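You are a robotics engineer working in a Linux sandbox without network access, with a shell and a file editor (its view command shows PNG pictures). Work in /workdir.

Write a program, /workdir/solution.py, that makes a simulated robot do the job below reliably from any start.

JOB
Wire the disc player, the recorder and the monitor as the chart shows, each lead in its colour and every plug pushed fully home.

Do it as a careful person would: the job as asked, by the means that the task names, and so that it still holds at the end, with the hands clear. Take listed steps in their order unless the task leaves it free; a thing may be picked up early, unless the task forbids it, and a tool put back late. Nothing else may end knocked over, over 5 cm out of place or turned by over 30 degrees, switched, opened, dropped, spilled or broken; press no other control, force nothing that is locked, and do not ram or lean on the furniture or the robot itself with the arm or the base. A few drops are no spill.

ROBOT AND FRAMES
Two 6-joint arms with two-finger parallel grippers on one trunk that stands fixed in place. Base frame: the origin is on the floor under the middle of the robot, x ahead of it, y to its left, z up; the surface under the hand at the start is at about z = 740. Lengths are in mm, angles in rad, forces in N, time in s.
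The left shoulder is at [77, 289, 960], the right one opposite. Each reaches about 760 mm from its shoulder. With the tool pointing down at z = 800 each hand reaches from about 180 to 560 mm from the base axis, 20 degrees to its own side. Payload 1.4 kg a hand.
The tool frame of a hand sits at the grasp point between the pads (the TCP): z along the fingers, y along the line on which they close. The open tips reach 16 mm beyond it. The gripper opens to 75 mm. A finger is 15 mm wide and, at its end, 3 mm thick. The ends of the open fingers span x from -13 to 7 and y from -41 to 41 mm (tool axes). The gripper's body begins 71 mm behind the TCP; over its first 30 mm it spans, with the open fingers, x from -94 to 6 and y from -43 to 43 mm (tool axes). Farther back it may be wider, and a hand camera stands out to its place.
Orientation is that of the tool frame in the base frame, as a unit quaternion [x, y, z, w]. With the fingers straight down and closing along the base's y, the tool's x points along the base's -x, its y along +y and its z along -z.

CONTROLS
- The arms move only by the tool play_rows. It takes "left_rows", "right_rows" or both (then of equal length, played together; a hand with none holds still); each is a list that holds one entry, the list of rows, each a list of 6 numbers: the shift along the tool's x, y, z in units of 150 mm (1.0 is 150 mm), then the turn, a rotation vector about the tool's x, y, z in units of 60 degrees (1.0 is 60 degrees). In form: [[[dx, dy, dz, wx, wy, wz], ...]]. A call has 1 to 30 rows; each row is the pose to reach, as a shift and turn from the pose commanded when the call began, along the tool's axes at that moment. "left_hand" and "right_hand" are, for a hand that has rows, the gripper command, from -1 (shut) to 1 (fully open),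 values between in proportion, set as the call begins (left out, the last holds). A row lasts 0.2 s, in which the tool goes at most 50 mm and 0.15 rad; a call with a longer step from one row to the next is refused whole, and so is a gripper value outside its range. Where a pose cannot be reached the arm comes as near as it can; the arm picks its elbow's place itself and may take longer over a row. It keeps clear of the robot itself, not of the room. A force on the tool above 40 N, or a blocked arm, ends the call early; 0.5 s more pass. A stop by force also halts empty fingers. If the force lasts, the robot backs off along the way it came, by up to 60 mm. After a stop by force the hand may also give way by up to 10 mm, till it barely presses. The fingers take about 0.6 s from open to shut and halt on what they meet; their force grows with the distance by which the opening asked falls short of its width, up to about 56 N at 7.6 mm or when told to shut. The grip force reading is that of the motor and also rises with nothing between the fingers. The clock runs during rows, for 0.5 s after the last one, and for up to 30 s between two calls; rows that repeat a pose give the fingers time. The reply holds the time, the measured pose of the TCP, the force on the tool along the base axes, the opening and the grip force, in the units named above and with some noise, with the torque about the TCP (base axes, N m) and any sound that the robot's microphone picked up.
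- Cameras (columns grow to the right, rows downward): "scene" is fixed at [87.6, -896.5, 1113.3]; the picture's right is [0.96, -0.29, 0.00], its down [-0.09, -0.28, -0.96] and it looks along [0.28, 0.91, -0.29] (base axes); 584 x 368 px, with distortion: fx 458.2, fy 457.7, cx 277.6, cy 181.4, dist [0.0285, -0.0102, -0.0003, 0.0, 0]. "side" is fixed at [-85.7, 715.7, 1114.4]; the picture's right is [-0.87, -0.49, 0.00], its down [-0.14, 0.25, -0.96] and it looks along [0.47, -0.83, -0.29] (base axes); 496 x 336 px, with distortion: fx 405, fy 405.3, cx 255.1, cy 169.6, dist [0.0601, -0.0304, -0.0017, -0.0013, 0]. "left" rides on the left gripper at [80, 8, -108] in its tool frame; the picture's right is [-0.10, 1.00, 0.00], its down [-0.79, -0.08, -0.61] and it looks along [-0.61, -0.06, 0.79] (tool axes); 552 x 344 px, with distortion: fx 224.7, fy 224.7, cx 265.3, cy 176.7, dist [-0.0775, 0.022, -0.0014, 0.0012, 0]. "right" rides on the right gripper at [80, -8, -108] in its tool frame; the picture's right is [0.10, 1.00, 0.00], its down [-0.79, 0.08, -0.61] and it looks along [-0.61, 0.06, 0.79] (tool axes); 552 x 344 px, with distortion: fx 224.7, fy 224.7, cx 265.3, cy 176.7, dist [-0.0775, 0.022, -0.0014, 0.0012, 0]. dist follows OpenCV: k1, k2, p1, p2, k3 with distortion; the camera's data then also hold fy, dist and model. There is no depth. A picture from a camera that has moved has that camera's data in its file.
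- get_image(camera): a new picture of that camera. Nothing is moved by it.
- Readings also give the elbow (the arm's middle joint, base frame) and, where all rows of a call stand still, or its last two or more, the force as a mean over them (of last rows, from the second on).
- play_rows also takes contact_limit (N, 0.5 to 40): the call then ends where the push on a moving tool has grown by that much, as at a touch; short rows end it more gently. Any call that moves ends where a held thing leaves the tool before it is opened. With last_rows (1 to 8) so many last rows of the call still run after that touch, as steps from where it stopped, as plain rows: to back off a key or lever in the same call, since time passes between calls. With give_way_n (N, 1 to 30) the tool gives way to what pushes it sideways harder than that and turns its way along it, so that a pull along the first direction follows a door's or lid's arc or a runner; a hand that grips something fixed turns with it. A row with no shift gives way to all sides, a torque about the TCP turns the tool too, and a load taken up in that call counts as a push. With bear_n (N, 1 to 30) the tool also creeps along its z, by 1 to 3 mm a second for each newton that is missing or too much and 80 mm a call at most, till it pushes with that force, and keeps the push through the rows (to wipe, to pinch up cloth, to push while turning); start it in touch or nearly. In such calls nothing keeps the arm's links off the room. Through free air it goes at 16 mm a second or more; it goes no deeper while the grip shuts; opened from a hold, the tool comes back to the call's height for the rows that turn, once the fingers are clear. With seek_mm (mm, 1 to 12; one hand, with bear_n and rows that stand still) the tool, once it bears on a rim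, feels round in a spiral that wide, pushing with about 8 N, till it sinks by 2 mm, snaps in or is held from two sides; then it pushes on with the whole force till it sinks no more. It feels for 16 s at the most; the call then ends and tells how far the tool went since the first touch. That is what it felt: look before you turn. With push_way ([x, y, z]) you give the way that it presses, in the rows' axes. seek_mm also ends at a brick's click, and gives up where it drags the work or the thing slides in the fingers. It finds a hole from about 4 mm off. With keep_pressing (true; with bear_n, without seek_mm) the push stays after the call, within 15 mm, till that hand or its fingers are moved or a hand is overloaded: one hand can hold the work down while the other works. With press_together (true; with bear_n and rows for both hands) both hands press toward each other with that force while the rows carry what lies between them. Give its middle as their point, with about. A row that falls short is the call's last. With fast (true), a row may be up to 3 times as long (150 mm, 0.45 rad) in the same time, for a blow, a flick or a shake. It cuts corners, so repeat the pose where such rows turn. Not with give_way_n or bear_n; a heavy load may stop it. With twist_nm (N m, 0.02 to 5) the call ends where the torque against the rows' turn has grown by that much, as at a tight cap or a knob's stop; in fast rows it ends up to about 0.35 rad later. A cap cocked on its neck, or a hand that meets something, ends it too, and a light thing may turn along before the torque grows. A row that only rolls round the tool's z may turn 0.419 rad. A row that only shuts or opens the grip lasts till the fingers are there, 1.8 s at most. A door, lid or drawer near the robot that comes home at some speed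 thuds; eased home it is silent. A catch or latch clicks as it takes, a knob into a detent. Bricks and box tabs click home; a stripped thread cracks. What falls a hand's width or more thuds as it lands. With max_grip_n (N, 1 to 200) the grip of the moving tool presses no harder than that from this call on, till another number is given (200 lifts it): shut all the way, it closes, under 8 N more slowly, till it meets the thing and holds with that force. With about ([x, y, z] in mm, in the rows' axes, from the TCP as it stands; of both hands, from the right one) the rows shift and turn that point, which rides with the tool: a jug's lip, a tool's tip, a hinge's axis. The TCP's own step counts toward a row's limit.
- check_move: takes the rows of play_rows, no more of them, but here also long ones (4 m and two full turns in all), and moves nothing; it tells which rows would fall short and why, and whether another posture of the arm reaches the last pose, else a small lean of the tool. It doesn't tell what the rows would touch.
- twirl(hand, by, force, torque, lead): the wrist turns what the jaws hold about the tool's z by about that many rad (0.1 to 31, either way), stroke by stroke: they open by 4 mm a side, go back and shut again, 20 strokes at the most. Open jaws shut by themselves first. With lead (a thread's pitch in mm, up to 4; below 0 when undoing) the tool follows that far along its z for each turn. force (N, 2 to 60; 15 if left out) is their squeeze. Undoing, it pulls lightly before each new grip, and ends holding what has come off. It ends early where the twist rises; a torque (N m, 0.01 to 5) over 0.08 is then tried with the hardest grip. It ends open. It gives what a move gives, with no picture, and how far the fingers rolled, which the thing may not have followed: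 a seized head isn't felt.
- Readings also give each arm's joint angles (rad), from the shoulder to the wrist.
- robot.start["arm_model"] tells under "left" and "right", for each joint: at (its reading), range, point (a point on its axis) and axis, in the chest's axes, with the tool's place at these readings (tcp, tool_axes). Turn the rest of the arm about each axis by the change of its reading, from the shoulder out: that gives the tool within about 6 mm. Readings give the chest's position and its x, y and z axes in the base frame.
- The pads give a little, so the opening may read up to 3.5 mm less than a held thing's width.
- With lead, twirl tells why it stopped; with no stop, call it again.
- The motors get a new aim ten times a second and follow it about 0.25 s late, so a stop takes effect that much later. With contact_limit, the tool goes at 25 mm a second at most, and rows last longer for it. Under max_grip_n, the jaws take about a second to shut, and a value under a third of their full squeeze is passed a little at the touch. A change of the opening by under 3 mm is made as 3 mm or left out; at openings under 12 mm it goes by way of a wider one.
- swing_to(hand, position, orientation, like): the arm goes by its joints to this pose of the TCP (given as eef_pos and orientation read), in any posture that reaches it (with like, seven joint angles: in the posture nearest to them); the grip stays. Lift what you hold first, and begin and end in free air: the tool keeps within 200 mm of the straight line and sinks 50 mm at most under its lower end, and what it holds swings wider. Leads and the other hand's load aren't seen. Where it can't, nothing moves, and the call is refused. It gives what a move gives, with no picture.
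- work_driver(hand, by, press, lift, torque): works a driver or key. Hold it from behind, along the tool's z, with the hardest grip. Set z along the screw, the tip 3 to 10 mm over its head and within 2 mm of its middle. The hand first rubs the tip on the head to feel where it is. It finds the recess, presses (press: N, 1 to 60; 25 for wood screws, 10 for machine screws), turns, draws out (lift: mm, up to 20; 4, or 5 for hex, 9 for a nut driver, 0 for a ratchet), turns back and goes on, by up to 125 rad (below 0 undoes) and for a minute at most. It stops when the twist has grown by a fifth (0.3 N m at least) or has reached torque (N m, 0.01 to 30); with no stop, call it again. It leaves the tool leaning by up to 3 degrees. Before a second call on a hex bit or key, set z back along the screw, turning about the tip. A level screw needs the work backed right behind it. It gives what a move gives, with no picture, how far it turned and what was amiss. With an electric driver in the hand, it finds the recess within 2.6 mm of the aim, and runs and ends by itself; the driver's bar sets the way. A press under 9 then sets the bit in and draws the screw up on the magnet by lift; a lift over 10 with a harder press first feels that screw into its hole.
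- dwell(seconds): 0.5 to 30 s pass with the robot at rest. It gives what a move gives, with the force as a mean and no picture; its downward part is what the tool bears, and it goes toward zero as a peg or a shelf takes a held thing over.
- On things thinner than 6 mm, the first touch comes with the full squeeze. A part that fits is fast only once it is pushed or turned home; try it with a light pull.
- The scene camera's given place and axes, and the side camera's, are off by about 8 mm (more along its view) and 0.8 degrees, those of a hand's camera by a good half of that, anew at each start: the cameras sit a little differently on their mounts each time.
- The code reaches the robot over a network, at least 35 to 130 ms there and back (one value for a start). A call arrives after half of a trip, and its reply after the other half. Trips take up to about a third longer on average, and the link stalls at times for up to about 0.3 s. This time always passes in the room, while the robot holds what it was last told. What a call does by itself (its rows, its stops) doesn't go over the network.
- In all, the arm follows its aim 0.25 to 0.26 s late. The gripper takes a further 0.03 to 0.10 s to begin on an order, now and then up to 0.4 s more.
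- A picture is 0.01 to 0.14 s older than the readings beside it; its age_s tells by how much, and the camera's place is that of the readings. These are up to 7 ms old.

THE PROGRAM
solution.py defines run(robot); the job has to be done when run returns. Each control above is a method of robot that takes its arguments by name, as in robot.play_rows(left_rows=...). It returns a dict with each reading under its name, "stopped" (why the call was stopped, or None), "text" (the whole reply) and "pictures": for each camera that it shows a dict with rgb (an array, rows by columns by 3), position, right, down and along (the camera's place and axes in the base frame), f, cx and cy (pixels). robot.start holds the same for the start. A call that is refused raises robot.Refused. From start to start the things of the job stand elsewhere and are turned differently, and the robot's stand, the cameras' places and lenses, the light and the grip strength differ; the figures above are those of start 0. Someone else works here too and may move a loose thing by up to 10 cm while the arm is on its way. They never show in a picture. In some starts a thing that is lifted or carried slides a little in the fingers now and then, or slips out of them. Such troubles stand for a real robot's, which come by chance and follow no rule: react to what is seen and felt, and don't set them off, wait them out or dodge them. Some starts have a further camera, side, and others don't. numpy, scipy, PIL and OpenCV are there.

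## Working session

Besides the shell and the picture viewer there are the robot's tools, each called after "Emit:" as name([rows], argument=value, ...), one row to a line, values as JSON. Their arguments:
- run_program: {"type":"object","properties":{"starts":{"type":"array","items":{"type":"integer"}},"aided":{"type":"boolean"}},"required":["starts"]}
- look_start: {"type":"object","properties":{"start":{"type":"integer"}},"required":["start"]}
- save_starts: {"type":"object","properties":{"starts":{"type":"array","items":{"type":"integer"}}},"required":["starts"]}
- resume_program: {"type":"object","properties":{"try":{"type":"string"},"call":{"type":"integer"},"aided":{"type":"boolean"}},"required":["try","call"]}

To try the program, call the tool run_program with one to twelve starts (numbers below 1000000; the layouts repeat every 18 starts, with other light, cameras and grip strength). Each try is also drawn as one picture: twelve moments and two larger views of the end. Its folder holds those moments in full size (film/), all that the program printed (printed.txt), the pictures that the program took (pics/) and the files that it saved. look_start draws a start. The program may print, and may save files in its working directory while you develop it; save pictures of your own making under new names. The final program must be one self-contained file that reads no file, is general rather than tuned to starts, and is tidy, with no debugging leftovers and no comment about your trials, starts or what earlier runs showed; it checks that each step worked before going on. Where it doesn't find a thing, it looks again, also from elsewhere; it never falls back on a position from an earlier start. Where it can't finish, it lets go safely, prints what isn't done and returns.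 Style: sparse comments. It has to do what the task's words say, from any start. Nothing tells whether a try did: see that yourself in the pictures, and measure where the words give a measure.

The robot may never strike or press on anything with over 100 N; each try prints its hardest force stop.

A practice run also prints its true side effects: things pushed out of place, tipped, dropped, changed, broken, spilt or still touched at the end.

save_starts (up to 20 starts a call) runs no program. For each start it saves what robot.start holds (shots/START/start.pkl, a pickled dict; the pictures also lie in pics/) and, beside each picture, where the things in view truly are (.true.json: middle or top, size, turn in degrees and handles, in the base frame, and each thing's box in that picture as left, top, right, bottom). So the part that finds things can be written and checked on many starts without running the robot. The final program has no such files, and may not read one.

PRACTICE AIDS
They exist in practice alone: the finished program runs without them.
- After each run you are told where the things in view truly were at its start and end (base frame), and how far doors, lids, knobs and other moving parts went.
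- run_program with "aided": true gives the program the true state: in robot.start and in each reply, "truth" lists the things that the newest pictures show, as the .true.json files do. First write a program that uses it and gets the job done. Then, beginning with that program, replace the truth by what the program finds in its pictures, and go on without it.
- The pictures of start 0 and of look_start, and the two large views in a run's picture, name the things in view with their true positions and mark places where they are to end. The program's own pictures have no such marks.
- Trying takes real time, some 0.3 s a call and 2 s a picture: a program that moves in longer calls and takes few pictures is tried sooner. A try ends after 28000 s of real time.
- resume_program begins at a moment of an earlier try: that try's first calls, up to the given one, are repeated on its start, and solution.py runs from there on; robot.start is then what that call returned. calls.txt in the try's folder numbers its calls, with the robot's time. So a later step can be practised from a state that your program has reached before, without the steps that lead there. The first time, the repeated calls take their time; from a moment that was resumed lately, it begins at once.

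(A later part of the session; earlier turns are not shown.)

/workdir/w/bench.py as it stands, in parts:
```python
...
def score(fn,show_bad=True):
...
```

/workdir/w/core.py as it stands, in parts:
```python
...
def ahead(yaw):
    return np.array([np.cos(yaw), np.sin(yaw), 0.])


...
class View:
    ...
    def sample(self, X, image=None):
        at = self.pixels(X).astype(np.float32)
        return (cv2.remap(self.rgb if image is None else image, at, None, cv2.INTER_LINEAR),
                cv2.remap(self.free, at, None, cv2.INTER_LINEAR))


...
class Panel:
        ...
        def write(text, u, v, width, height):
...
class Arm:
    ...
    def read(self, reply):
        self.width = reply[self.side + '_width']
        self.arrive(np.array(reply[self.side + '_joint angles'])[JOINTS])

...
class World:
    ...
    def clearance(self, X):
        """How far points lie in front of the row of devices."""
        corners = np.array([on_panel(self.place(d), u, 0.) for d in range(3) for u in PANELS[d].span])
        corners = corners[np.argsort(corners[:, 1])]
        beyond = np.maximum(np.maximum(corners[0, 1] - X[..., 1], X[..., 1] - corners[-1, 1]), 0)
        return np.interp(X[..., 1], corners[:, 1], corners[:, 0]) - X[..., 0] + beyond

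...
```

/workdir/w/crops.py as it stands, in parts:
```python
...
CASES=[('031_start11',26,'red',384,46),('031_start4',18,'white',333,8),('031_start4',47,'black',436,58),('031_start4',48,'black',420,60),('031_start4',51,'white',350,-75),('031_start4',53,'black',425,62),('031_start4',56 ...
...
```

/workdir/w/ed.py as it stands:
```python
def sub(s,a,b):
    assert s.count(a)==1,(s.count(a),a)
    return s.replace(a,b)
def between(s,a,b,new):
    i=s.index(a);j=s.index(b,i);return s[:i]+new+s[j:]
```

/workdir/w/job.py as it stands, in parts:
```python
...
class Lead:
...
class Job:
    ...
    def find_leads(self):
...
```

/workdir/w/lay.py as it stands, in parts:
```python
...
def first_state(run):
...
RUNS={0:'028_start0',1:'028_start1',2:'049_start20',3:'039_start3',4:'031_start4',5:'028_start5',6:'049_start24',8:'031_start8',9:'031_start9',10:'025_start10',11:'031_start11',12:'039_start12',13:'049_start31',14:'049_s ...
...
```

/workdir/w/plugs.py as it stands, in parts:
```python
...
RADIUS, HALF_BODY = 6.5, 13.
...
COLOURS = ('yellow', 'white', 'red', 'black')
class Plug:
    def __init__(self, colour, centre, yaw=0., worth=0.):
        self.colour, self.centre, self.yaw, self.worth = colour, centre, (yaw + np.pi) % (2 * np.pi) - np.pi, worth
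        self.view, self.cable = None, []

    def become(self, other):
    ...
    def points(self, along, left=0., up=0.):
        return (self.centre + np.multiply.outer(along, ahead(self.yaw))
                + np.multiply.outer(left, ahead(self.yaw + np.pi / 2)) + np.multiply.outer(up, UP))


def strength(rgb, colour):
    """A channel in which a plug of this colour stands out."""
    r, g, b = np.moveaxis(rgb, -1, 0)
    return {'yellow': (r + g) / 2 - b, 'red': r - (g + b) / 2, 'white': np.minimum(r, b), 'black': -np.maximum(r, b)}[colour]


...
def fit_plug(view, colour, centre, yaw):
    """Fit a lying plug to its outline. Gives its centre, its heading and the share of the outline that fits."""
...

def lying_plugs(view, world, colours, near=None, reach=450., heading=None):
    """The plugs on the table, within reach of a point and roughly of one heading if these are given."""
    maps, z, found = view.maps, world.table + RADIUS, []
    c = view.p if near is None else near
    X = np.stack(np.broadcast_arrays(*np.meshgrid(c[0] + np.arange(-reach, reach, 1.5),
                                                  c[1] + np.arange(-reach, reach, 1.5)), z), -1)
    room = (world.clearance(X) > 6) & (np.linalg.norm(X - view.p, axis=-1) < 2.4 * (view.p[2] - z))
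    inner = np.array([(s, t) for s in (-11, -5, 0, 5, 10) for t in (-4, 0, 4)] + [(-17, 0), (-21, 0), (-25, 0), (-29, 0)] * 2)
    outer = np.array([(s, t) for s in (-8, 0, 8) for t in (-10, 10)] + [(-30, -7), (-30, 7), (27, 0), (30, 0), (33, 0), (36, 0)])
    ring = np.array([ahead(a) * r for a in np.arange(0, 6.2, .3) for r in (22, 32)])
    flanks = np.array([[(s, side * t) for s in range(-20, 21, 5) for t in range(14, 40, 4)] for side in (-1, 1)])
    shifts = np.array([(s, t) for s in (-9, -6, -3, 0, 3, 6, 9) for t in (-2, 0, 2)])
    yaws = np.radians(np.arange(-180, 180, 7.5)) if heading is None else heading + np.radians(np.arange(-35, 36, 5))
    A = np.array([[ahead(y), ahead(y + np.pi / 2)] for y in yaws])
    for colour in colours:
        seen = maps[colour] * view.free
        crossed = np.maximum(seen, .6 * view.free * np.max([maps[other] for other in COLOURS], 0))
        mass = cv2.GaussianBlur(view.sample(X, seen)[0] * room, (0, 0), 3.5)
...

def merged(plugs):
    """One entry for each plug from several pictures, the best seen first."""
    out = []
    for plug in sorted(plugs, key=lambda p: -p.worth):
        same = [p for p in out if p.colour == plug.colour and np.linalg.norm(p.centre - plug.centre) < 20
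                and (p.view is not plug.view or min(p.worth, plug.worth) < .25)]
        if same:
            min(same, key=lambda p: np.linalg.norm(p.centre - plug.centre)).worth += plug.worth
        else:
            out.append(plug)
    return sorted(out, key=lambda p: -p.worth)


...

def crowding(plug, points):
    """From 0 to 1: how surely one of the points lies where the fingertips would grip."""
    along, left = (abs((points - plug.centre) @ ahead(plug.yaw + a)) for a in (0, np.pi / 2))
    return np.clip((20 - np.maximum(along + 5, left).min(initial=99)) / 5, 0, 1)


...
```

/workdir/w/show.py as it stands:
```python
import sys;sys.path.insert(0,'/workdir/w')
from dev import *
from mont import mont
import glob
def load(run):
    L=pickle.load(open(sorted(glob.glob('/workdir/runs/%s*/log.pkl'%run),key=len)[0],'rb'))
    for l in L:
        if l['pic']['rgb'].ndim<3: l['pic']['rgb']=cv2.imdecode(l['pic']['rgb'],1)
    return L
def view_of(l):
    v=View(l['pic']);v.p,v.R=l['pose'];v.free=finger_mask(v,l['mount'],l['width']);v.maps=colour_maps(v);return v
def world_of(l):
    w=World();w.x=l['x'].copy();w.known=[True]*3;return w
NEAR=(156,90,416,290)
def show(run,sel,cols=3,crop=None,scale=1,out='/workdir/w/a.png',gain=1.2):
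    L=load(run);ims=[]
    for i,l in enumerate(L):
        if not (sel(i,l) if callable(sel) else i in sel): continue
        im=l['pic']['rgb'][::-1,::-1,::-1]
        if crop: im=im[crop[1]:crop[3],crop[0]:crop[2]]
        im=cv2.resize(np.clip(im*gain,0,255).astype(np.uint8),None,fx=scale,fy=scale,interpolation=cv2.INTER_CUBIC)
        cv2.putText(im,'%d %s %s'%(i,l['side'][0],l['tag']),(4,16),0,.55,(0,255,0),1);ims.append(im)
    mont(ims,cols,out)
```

View /workdir/w/a.png

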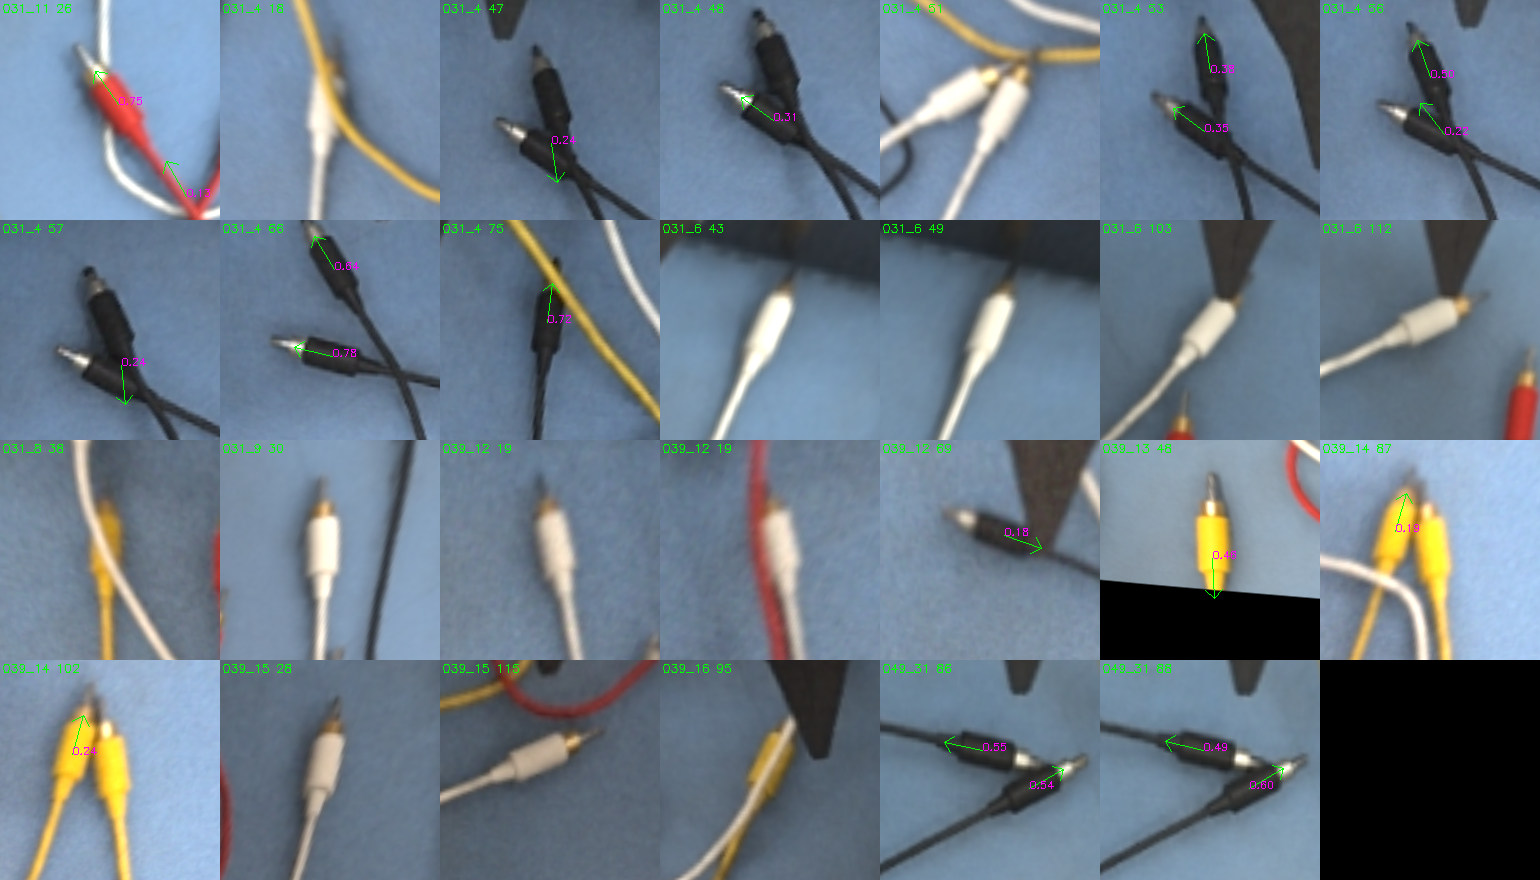

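```bash
cd /workdir/w && python3 - <<'E'
from crops import *
B={(r,i):(l,T) for r,i,l,T in pickle.load(open('bench.pkl','rb'))}
for run,i,colour,x,y in [c for c in CASES if c[2]=='white']:
    l,T=B[run,i];view=view_of(l);world=world_of(l);maps=view.maps;z=world.table+RADIUS;c=view.p;reach=450
    X = np.stack(np.broadcast_arrays(*np.meshgrid(c[0] + np.arange(-reach, reach, 1.5),c[1] + np.arange(-reach, reach, 1.5)), z), -1)
    room = (world.clearance(X) > 6) & (np.linalg.norm(X - view.p, axis=-1) < 2.4 * (view.p[2] - z))
    seen = maps[colour] * view.free
    mass = cv2.GaussianBlur(view.sample(X, seen)[0] * room, (0, 0), 3.5)
    peaks = np.argwhere((mass == cv2.dilate(mass, np.ones((5, 5)))) & (mass > .45))
    pk=sorted(peaks, key=lambda k: -mass[tuple(k)])
    print(run,i,len(pk),[(k,round(float(mass[tuple(p)]),2)) for k,p in enumerate(pk) if np.linalg.norm(X[tuple(p)][:2]-[x,y])<12])
E
```

```text
031_start4 18 415 [(411, 0.71)]
031_start4 51 614 [(608, 0.9)]
031_start6 43 4976 [(4973, 0.78)]
031_start6 49 2281 [(2278, 0.79)]
031_start6 103 57 [(52, 0.81)]
031_start6 112 1917 [(1914, 0.82)]
031_start9 30 194 [(190, 0.78)]
039_start12 19 243 [(240, 0.8)]
039_start12 19 243 [(239, 0.85)]
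039_start15 28 573 [(569, 0.78)]
039_start15 115 298 [(295, 0.8)]
```

```bash
cd /workdir/w && python3 - <<'E'
from ed import *
s=open('plugs.py').read()
s=sub(s,'''        mass = cv2.GaussianBlur(view.sample(X, seen)[0] * room, (0, 0), 3.5)
        peaks = np.argwhere((mass == cv2.dilate(mass, np.ones((5, 5)))) & (mass > .45))
''','''        layer = view.sample(X, seen)[0] * room
        mass = cv2.GaussianBlur(layer, (0, 0), 3.5)
        peaks = np.argwhere((mass == cv2.dilate(mass, np.ones((5, 5)))) & (mass > .45) & (cv2.blur(layer, (31, 31)) < .55))
''')
s=sub(s,'''    inner = np.array([(s, t) for s in (-11, -5, 0, 5, 10) for t in (-4, 0, 4)] + [(-17, 0), (-21, 0), (-25, 0), (-29, 0)] * 2)
    outer = np.array([(s, t) for s in (-8, 0, 8) for t in (-10, 10)] + [(-30, -7), (-30, 7), (27, 0), (30, 0), (33, 0), (36, 0)])
''','''    inner = np.array([(s, t) for s in (-11, -5, 0, 5, 10) for t in (-4, 0, 4)] + [(s, 0) for s in range(-30, -15, 2)])
''')
s=sub(s,'''        seen = maps[colour] * view.free
''','''        metal = 22 if colour == 'yellow' else 17
        outer = np.array([(s, t) for s in (-8, 0, 8) for t in (-10, 10)] + [(-30, -7), (-30, 7)]
                         + [(metal + s, 0) for s in (0, 1, 2, 4, 8, 12, 16)])
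        seen = maps[colour] * view.free
''')
open('plugs.py','w').write(s)
E
python3 crops.py; python3 - <<'E'
import sys;sys.path.insert(0,'/workdir/w')
from bench import *
import plugs_v4
score(lying_plugs,False)
score(plugs_v4.lying_plugs,False)
E
```

```text
n 854 hit 814 rev 26 miss 14 worth [0.3, 0.38, 0.62]
n 854 hit 792 rev 25 miss 37 worth [0.31, 0.41, 0.65]
```

View /workdir/w/a.png

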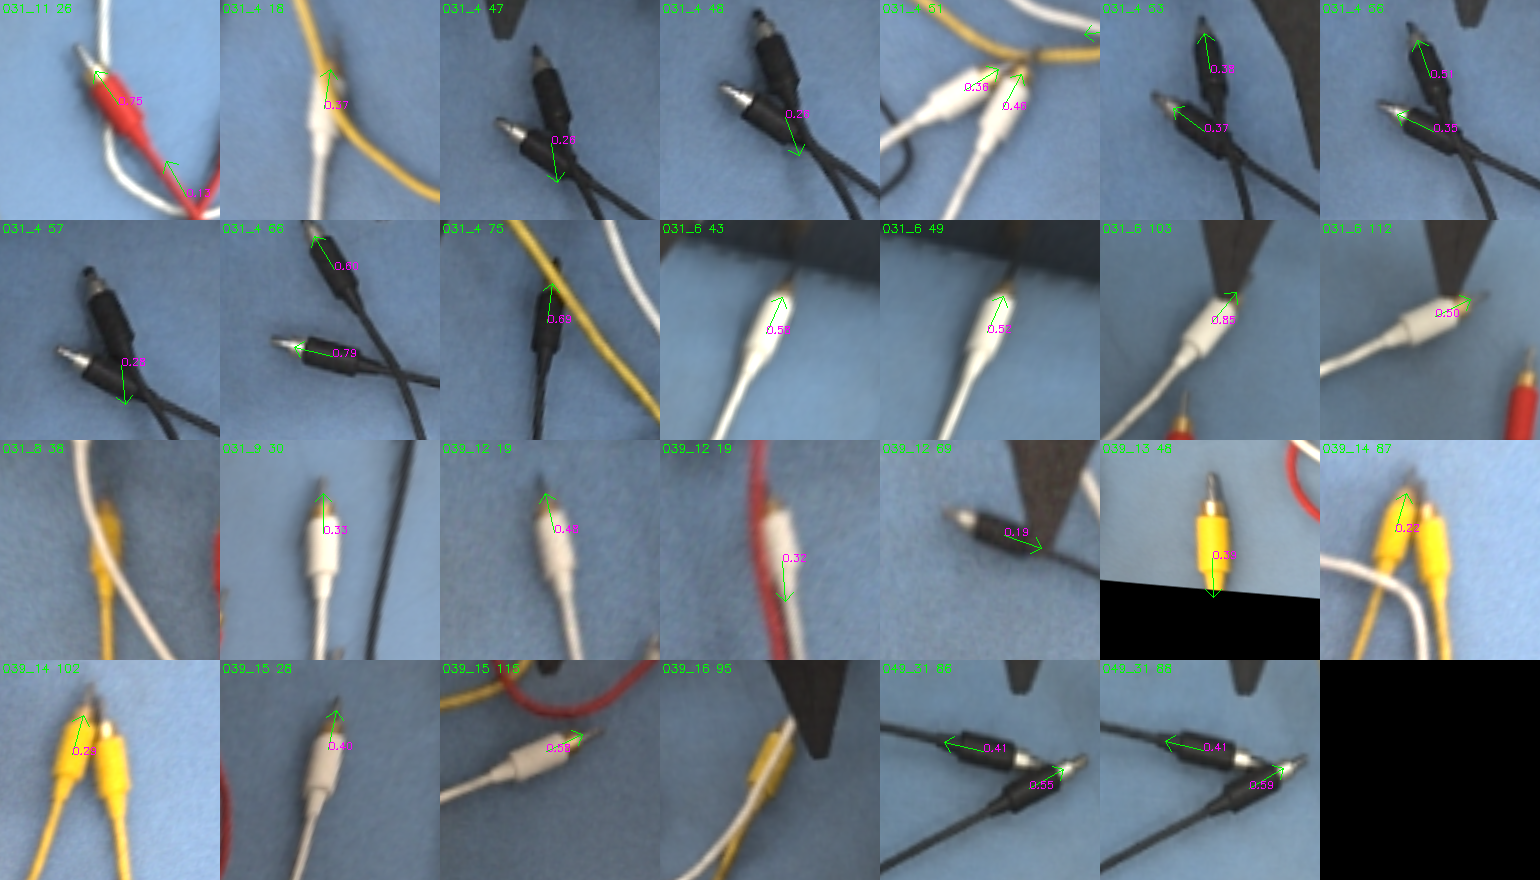

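```bash
cd /workdir/w && python3 - <<'E'
from ed import *
s=open('plugs.py').read()
s=between(s,'def lying_plugs(','def merged(','''def tail(view, colour, centre, yaw):
    """From 0 to 1: how unbroken the body's colour runs on behind a plug."""
    X = Plug(colour, centre, yaw).points(np.arange(6., -31, -1)[None], np.array([-1.5, 0, 1.5, -11, 11])[:, None])
    level, free = view.sample(X, strength(view.rgb, colour))
    ground = np.percentile(level[3:], 30)
    own = np.clip((level[:3].max(0) - ground) / max(np.median(level[:3, :13]) - ground, 5), 0, 1)
    own = np.where(free[1] > .5, own, .7)[20:]
    return (own.min() + own.mean()) / 2


def lying_plugs(view, world, colours, near=None, reach=450., heading=None):
    """The plugs on the table, within reach of a point and roughly of one heading if these are given."""
    maps, z, found = view.maps, world.table + RADIUS, []
    c = view.p if near is None else near
    X = np.stack(np.broadcast_arrays(*np.meshgrid(c[0] + np.arange(-reach, reach, 1.5),
                                                  c[1] + np.arange(-reach, reach, 1.5)), z), -1)
    room = (world.clearance(X) > 6) & (np.linalg.norm(X - view.p, axis=-1) < 2.4 * (view.p[2] - z))
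    inner = np.array([(s, t) for s in (-11, -5, 0, 5, 10) for t in (-4, 0, 4)] + [(s, 0) for s in range(-30, -15, 2)])
    outer = np.array([(s, t) for s in (-8, 0, 8) for t in (-10, 10)] + [(-30, -7), (-30, 7), (22, 0), (25, 0), (28, 0), (33, 0)])
    ring = np.array([ahead(a) * r for a in np.arange(0, 6.2, .3) for r in (22, 32)])
    flanks = np.array([[(s, side * t) for s in range(-20, 21, 5) for t in range(14, 40, 4)] for side in (-1, 1)])
    shifts = np.array([(s, t) for s in range(-15, 16, 3) for t in range(-8, 9, 2)])
    yaws = np.radians(np.arange(-180, 180, 7.5)) if heading is None else heading + np.radians(np.arange(-35, 36, 5))
    A = np.array([[ahead(y), ahead(y + np.pi / 2)] for y in yaws])
    for colour in colours:
        seen = maps[colour] * view.free
        crossed = np.maximum(seen, .6 * view.free * np.max([maps[other] for other in COLOURS], 0))
        layer = view.sample(X, seen)[0] * room
        mass = cv2.GaussianBlur(layer, (0, 0), 3.5)
        peaks = np.argwhere((mass == cv2.dilate(mass, np.ones((5, 5)))) & (mass > .45) & (cv2.blur(layer, (31, 31)) < .55))
        tries = []
        for j, i in sorted(peaks, key=lambda k: -mass[tuple(k)])[:40]:
            table, free = view.sample(X[j, i] + ring[None], maps['table'])
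            if (table * free).sum() < .4 * free.sum():
                continue
            centres = X[j, i] + shifts @ A
            inside, outside = (view.sample((centres[:, :, None] + (k @ A)[:, None]).reshape(-1, len(k), 3), m)[0].mean(1)
                               for k, m in ((inner, crossed), (outer, seen)))
            scores, centres = inside - outside, centres.reshape(-1, 3)
            while scores.max() > .55:
                k = scores.argmax()
                beside = centres[k] + flanks @ A[k // len(shifts)]
                table = view.sample(beside, np.maximum(maps['table'], 1 - view.free))[0]
                if np.maximum(table, world.clearance(beside) < 6).mean(1).min() > .25:
                    tries.append((scores[k], centres[k], yaws[k // len(shifts)]))
                scores[np.linalg.norm(centres - centres[k], axis=1) < 10] = 0
        fits = []
        for score, centre, yaw in sorted(tries, key=lambda t: -t[0]):
            if any(np.linalg.norm(centre - plug.centre) < 8 for plug in fits):
                continue
            *fitted, quality = fit_plug(view, colour, centre, yaw)
            if quality > .5:
                centre, yaw = fitted
            if tail(view, colour, centre, yaw + np.pi) > tail(view, colour, centre, yaw) + .15:
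                centre, yaw, quality = fit_plug(view, colour, centre, yaw + np.pi)
            steep = (view.p[2] - z) / np.linalg.norm(centre - view.p)
            fits.append(Plug(colour, centre, yaw, quality * score ** 3 * steep, view))
        kept = []
        for plug in sorted(fits, key=lambda p: -p.worth):
            if all(np.linalg.norm(plug.centre - k.points(np.arange(-15, 16, 5)), axis=1).min() > 9 for k in kept):
                kept.append(plug)
        found += kept
    return found


''')
s=sub(s,'''yaw=0., worth=0.):''','''yaw=0., worth=0., view=None):''')
s=sub(s,'''        self.view, self.cable = None, []
''','''        self.view, self.cable = view, []
''')
open('plugs.py','w').write(s)
E
python3 crops.py; time python3 - <<'E'
import sys;sys.path.insert(0,'/workdir/w')
from bench import *
score(lying_plugs,True)
E
```

```text
n 854 hit 820 rev 30 miss 4 worth [0.33, 0.41, 0.64]
031_start11 13 red rev [377. -22.] 0.73
031_start11 20 red rev [377. -22.] 0.69
031_start11 26 red rev [384.  46.] 0.75
031_start11 26 red rev [377. -22.] 0.64
031_start11 32 red rev [384.  46.] 0.78
031_start11 32 red rev [377. -22.] 0.75
031_start11 44 red rev [397. 104.] 0.79
031_start4 34 black miss [427.  46.]
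031_start4 47 black rev [436.  58.] 0.41
031_start4 48 black rev [411.  61.] 0.33
031_start4 48 black rev [436.  58.] 0.44
031_start4 49 black rev [436.  58.] 0.36
031_start4 53 black rev [412.  67.] 0.35
031_start4 53 black rev [440.  60.] 0.38
031_start4 56 black rev [406.  75.] 0.31
031_start4 56 black rev [432.  75.] 0.49
031_start4 57 black rev [432.  75.] 0.41
031_start4 58 black rev [432.  75.] 0.45
031_start4 66 black rev [382.  93.] 0.79
031_start4 66 black rev [425.  91.] 0.59
031_start4 72 black rev [425. -12.] 0.54
031_start4 75 black rev [425. -26.] 0.64
031_start4 75 black rev [425.  91.] 0.59
031_start4 78 black rev [418. 112.] 0.56
031_start4 84 black rev [418. 112.] 0.58
031_start8 38 yellow miss [475. 314.]
039_start13 26 white miss [342. 186.]
039_start13 27 white rev [365. 209.] 0.62
039_start14 87 yellow rev [ 373. -274.] 0.29
039_start14 94 yellow rev [ 373. -274.] 0.42
039_start14 101 yellow rev [ 373. -274.] 0.39
039_start14 107 yellow rev [ 373. -274.] 0.32
039_start16 95 yellow miss [ 462. -314.]
049_start20 56 black rev [461. 148.] 0.16
real	5m31.743s
user	5m30.155s
sys	0m1.119s
```

View /workdir/w/a.png

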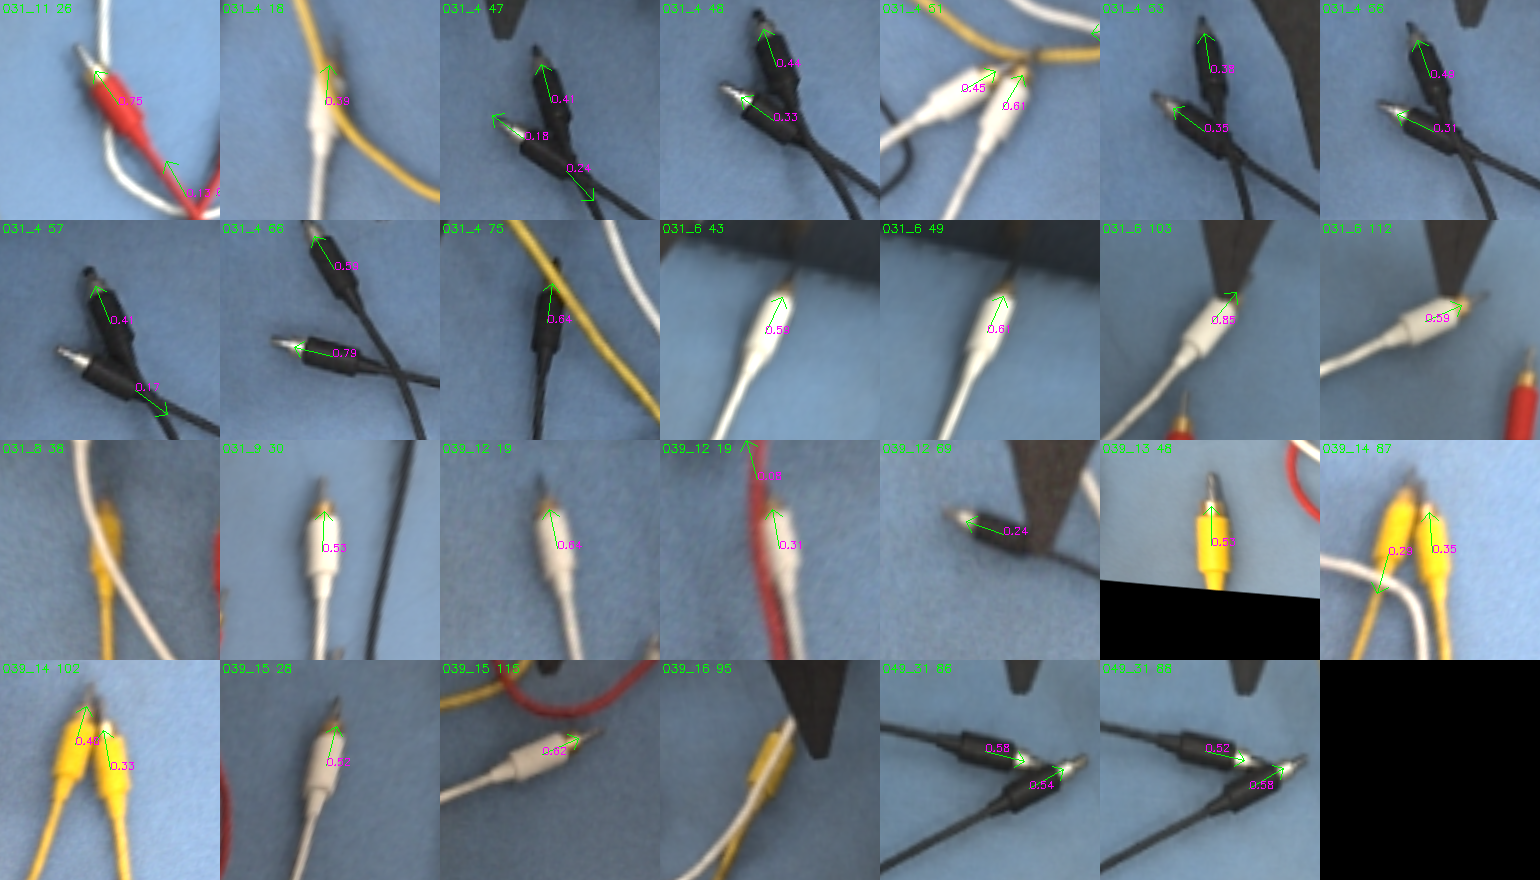

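```bash
cd /workdir/w && python3 - <<'E'
from crops import *
import plugs
B={(r,i):(l,T) for r,i,l,T in pickle.load(open('bench.pkl','rb'))}
for run,i,c,x,y in [('039_start13',27,'white',365,209),('039_start14',87,'yellow',373,-274),('039_start14',94,'yellow',373,-274),('039_start14',101,'yellow',373,-274),('039_start14',107,'yellow',373,-274),('049_start20',56,'black',461,148),('049_start31',86,'black',396,28),('049_start31',88,'black',396,28),('039_start13',48,'yellow',365,341),('039_start12',69,'black',441,22),('031_start4',48,'black',436,58),('031_start4',47,'black',436,58)]:
    l,T=B[run,i];v=view_of(l);w=world_of(l)
    p=min(lying_plugs(v,w,[c]),key=lambda p:np.linalg.norm(p.centre[:2]-[x,y]))
    print(run,i,p,'%.2f %.2f'%(tail(v,c,p.centre,p.yaw),tail(v,c,p.centre,p.yaw+np.pi)))
E
```

```text
039_start13 27 <white 375 215 76° w0.62> 0.75 0.28
039_start14 87 <yellow 364 -270 165° w0.29> 0.63 0.42
039_start14 94 <yellow 367 -271 166° w0.42> 0.48 0.59
039_start14 101 <yellow 368 -271 166° w0.39> 0.44 0.54
039_start14 107 <yellow 367 -271 165° w0.32> 0.47 0.58
049_start20 56 <black 463 153 149° w0.16> 0.45 0.21
049_start31 86 <black 404 30 -104° w0.58> 0.99 0.27
049_start31 88 <black 405 30 -104° w0.52> 1.00 0.27
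039_start13 48 <yellow 367 340 -0° w0.53> 0.75 0.19
039_start12 69 <black 448 16 70° w0.24> 0.71 0.15
031_start4 48 <black 440 57 19° w0.44> 1.00 0.43
031_start4 47 <black 439 57 15° w0.41> 0.98 0.34
```

```bash
cd /workdir/w && python3 - <<'E'
from ed import *
s=open('plugs.py').read()
s=sub(s,'''            if tail(view, colour, centre, yaw + np.pi) > tail(view, colour, centre, yaw) + .15:
''','''            if heading is None and tail(view, colour, centre, yaw + np.pi) > max(tail(view, colour, centre, yaw) + .05, .5):
''')
s=sub(s,'''def crowding(plug, points):''','''def covered(plug, other):
    """For each place where the two ends of leads meet: how much more clearly the other one lies on top."""
    def path(end):
        return [Plug(end.colour, centre, end.yaw) for centre in end.points(np.arange(10, -27, -5))] + end.cable

    def gap(end, spots, k):
        X = np.hstack([spot.points(np.arange(2., -3, -1)[None], np.arange(-2, 2.1, .5)[:, None], -2.) for spot in spots])
        rgb = end.view.sample(X)[0][:, max(5 * k - 25, 0):5 * k + 30]
        own = np.median(rgb[3:6], (0, 1))
        return np.linalg.norm(np.log((rgb + 20) / (own + 20)), axis=-1).min(0)[max(rgb.shape[1] // 2 - 12, 0):][:25].max()

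    if plug.view is None or other.view is None or plug.colour == other.colour:
        return []
    a, b, found = path(plug), path(other), []
    apart = np.linalg.norm(np.array([s.centre for s in a])[:, None] - [s.centre for s in b], axis=-1)
    while apart.min() < 6:
        i, j = np.unravel_index(apart.argmin(), apart.shape)
        found.append((a[i].centre[:2].round(),round(gap(plug, a, i),2), round(gap(other, b, j),2)))
        apart[max(i - 4, 0):i + 5] = 99
    return found


def crowding(plug, points):''')
open('plugs.py','w').write(s)
E
cat > t30.py <<'E'
from lay import *
def fresh(run):
    j=first_state(run);L=iter([l for l in load(run)[6:] if l['tag']=='scan']);j.scan=lambda x,y:view_of(next(L))
    j.leads=[Lead(*k) for k in CHART];j.find_leads();return j
if __name__=='__main__':
  out={}
  for k,run in RUNS.items():
    j=fresh(run);out[k]=j
    for a,b in itertools.combinations(j.leads,2):
        c=[x for p in a.plugs for q in b.plugs for x in covered(p,q)]
        if c: print(k,a.colour,a.sockets[0][0],b.colour,b.sockets[0][0],[(x[0].tolist(),float(x[1]),float(x[2])) for x in c])
    j.note=None;j.scan=None
  pickle.dump(out,open('fresh.pkl','wb'))
E
time python3 t30.py | sed -E 's/(\.[0-9][0-9])[0-9]+/\1/g'
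```

```text
0 white 0 black 1 [([284.0, -77.0], 0.09, 1.86)]
2 white 0 black 1 [([339.0, 126.0], 1.28, 0.15)]
3 red 0 white 0 [([298.0, 70.0], 0.28, 0.79)]
4 white 0 black 1 [([311.0, 91.0], 0.10, 1.46)]
5 red 0 white 0 [([333.0, 23.0], 0.07, 1.11)]
5 white 1 black 1 [([294.0, -186.0], 1.52, 0.27)]
6 white 1 black 1 [([332.0, -27.0], 0.03, 0.07)]
8 white 1 yellow 1 [([286.0, -168.0], 0.67, 0.18)]
9 white 0 black 1 [([318.0, 77.0], 0.10, 1.80)]
10 red 0 yellow 0 [([324.0, 193.0], 0.07, 0.14)]
10 white 1 black 1 [([318.0, -74.0], 1.13, 0.10), ([350.0, -147.0], 1.33, 0.18), ([325.0, -156.0], 0.05, 1.12), ([302.0, -164.0], 0.03, 0.10)]
11 red 0 white 0 [([334.0, 1.0], 0.25, 0.10)]
12 white 1 yellow 1 [([292.0, -98.0], 0.23, 0.07), ([294.0, -100.0], 0.69, 0.07)]
12 white 0 black 1 [([322.0, 182.0], 1.12, 0.15)]
13 red 0 black 1 [([342.0, 118.0], 0.70, 0.55), ([303.0, 119.0], 0.28, 0.62)]
13 white 0 black 1 [([279.0, 69.0], 0.05, 1.96)]
14 white 1 black 1 [([293.0, 0.0], 0.03, 2.06)]
15 red 0 yellow 0 [([321.0, 256.0], 0.68, 0.11)]
15 white 0 black 1 [([289.0, 106.0], 0.05, 0.15), ([313.0, 101.0], 0.05, 0.34)]
16 white 1 yellow 1 [([356.0, -254.0], 0.21, 0.40), ([294.0, -283.0], 0.17, 0.18)]
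real	3m7.492s
user	3m7.243s
sys	0m1.601s
```

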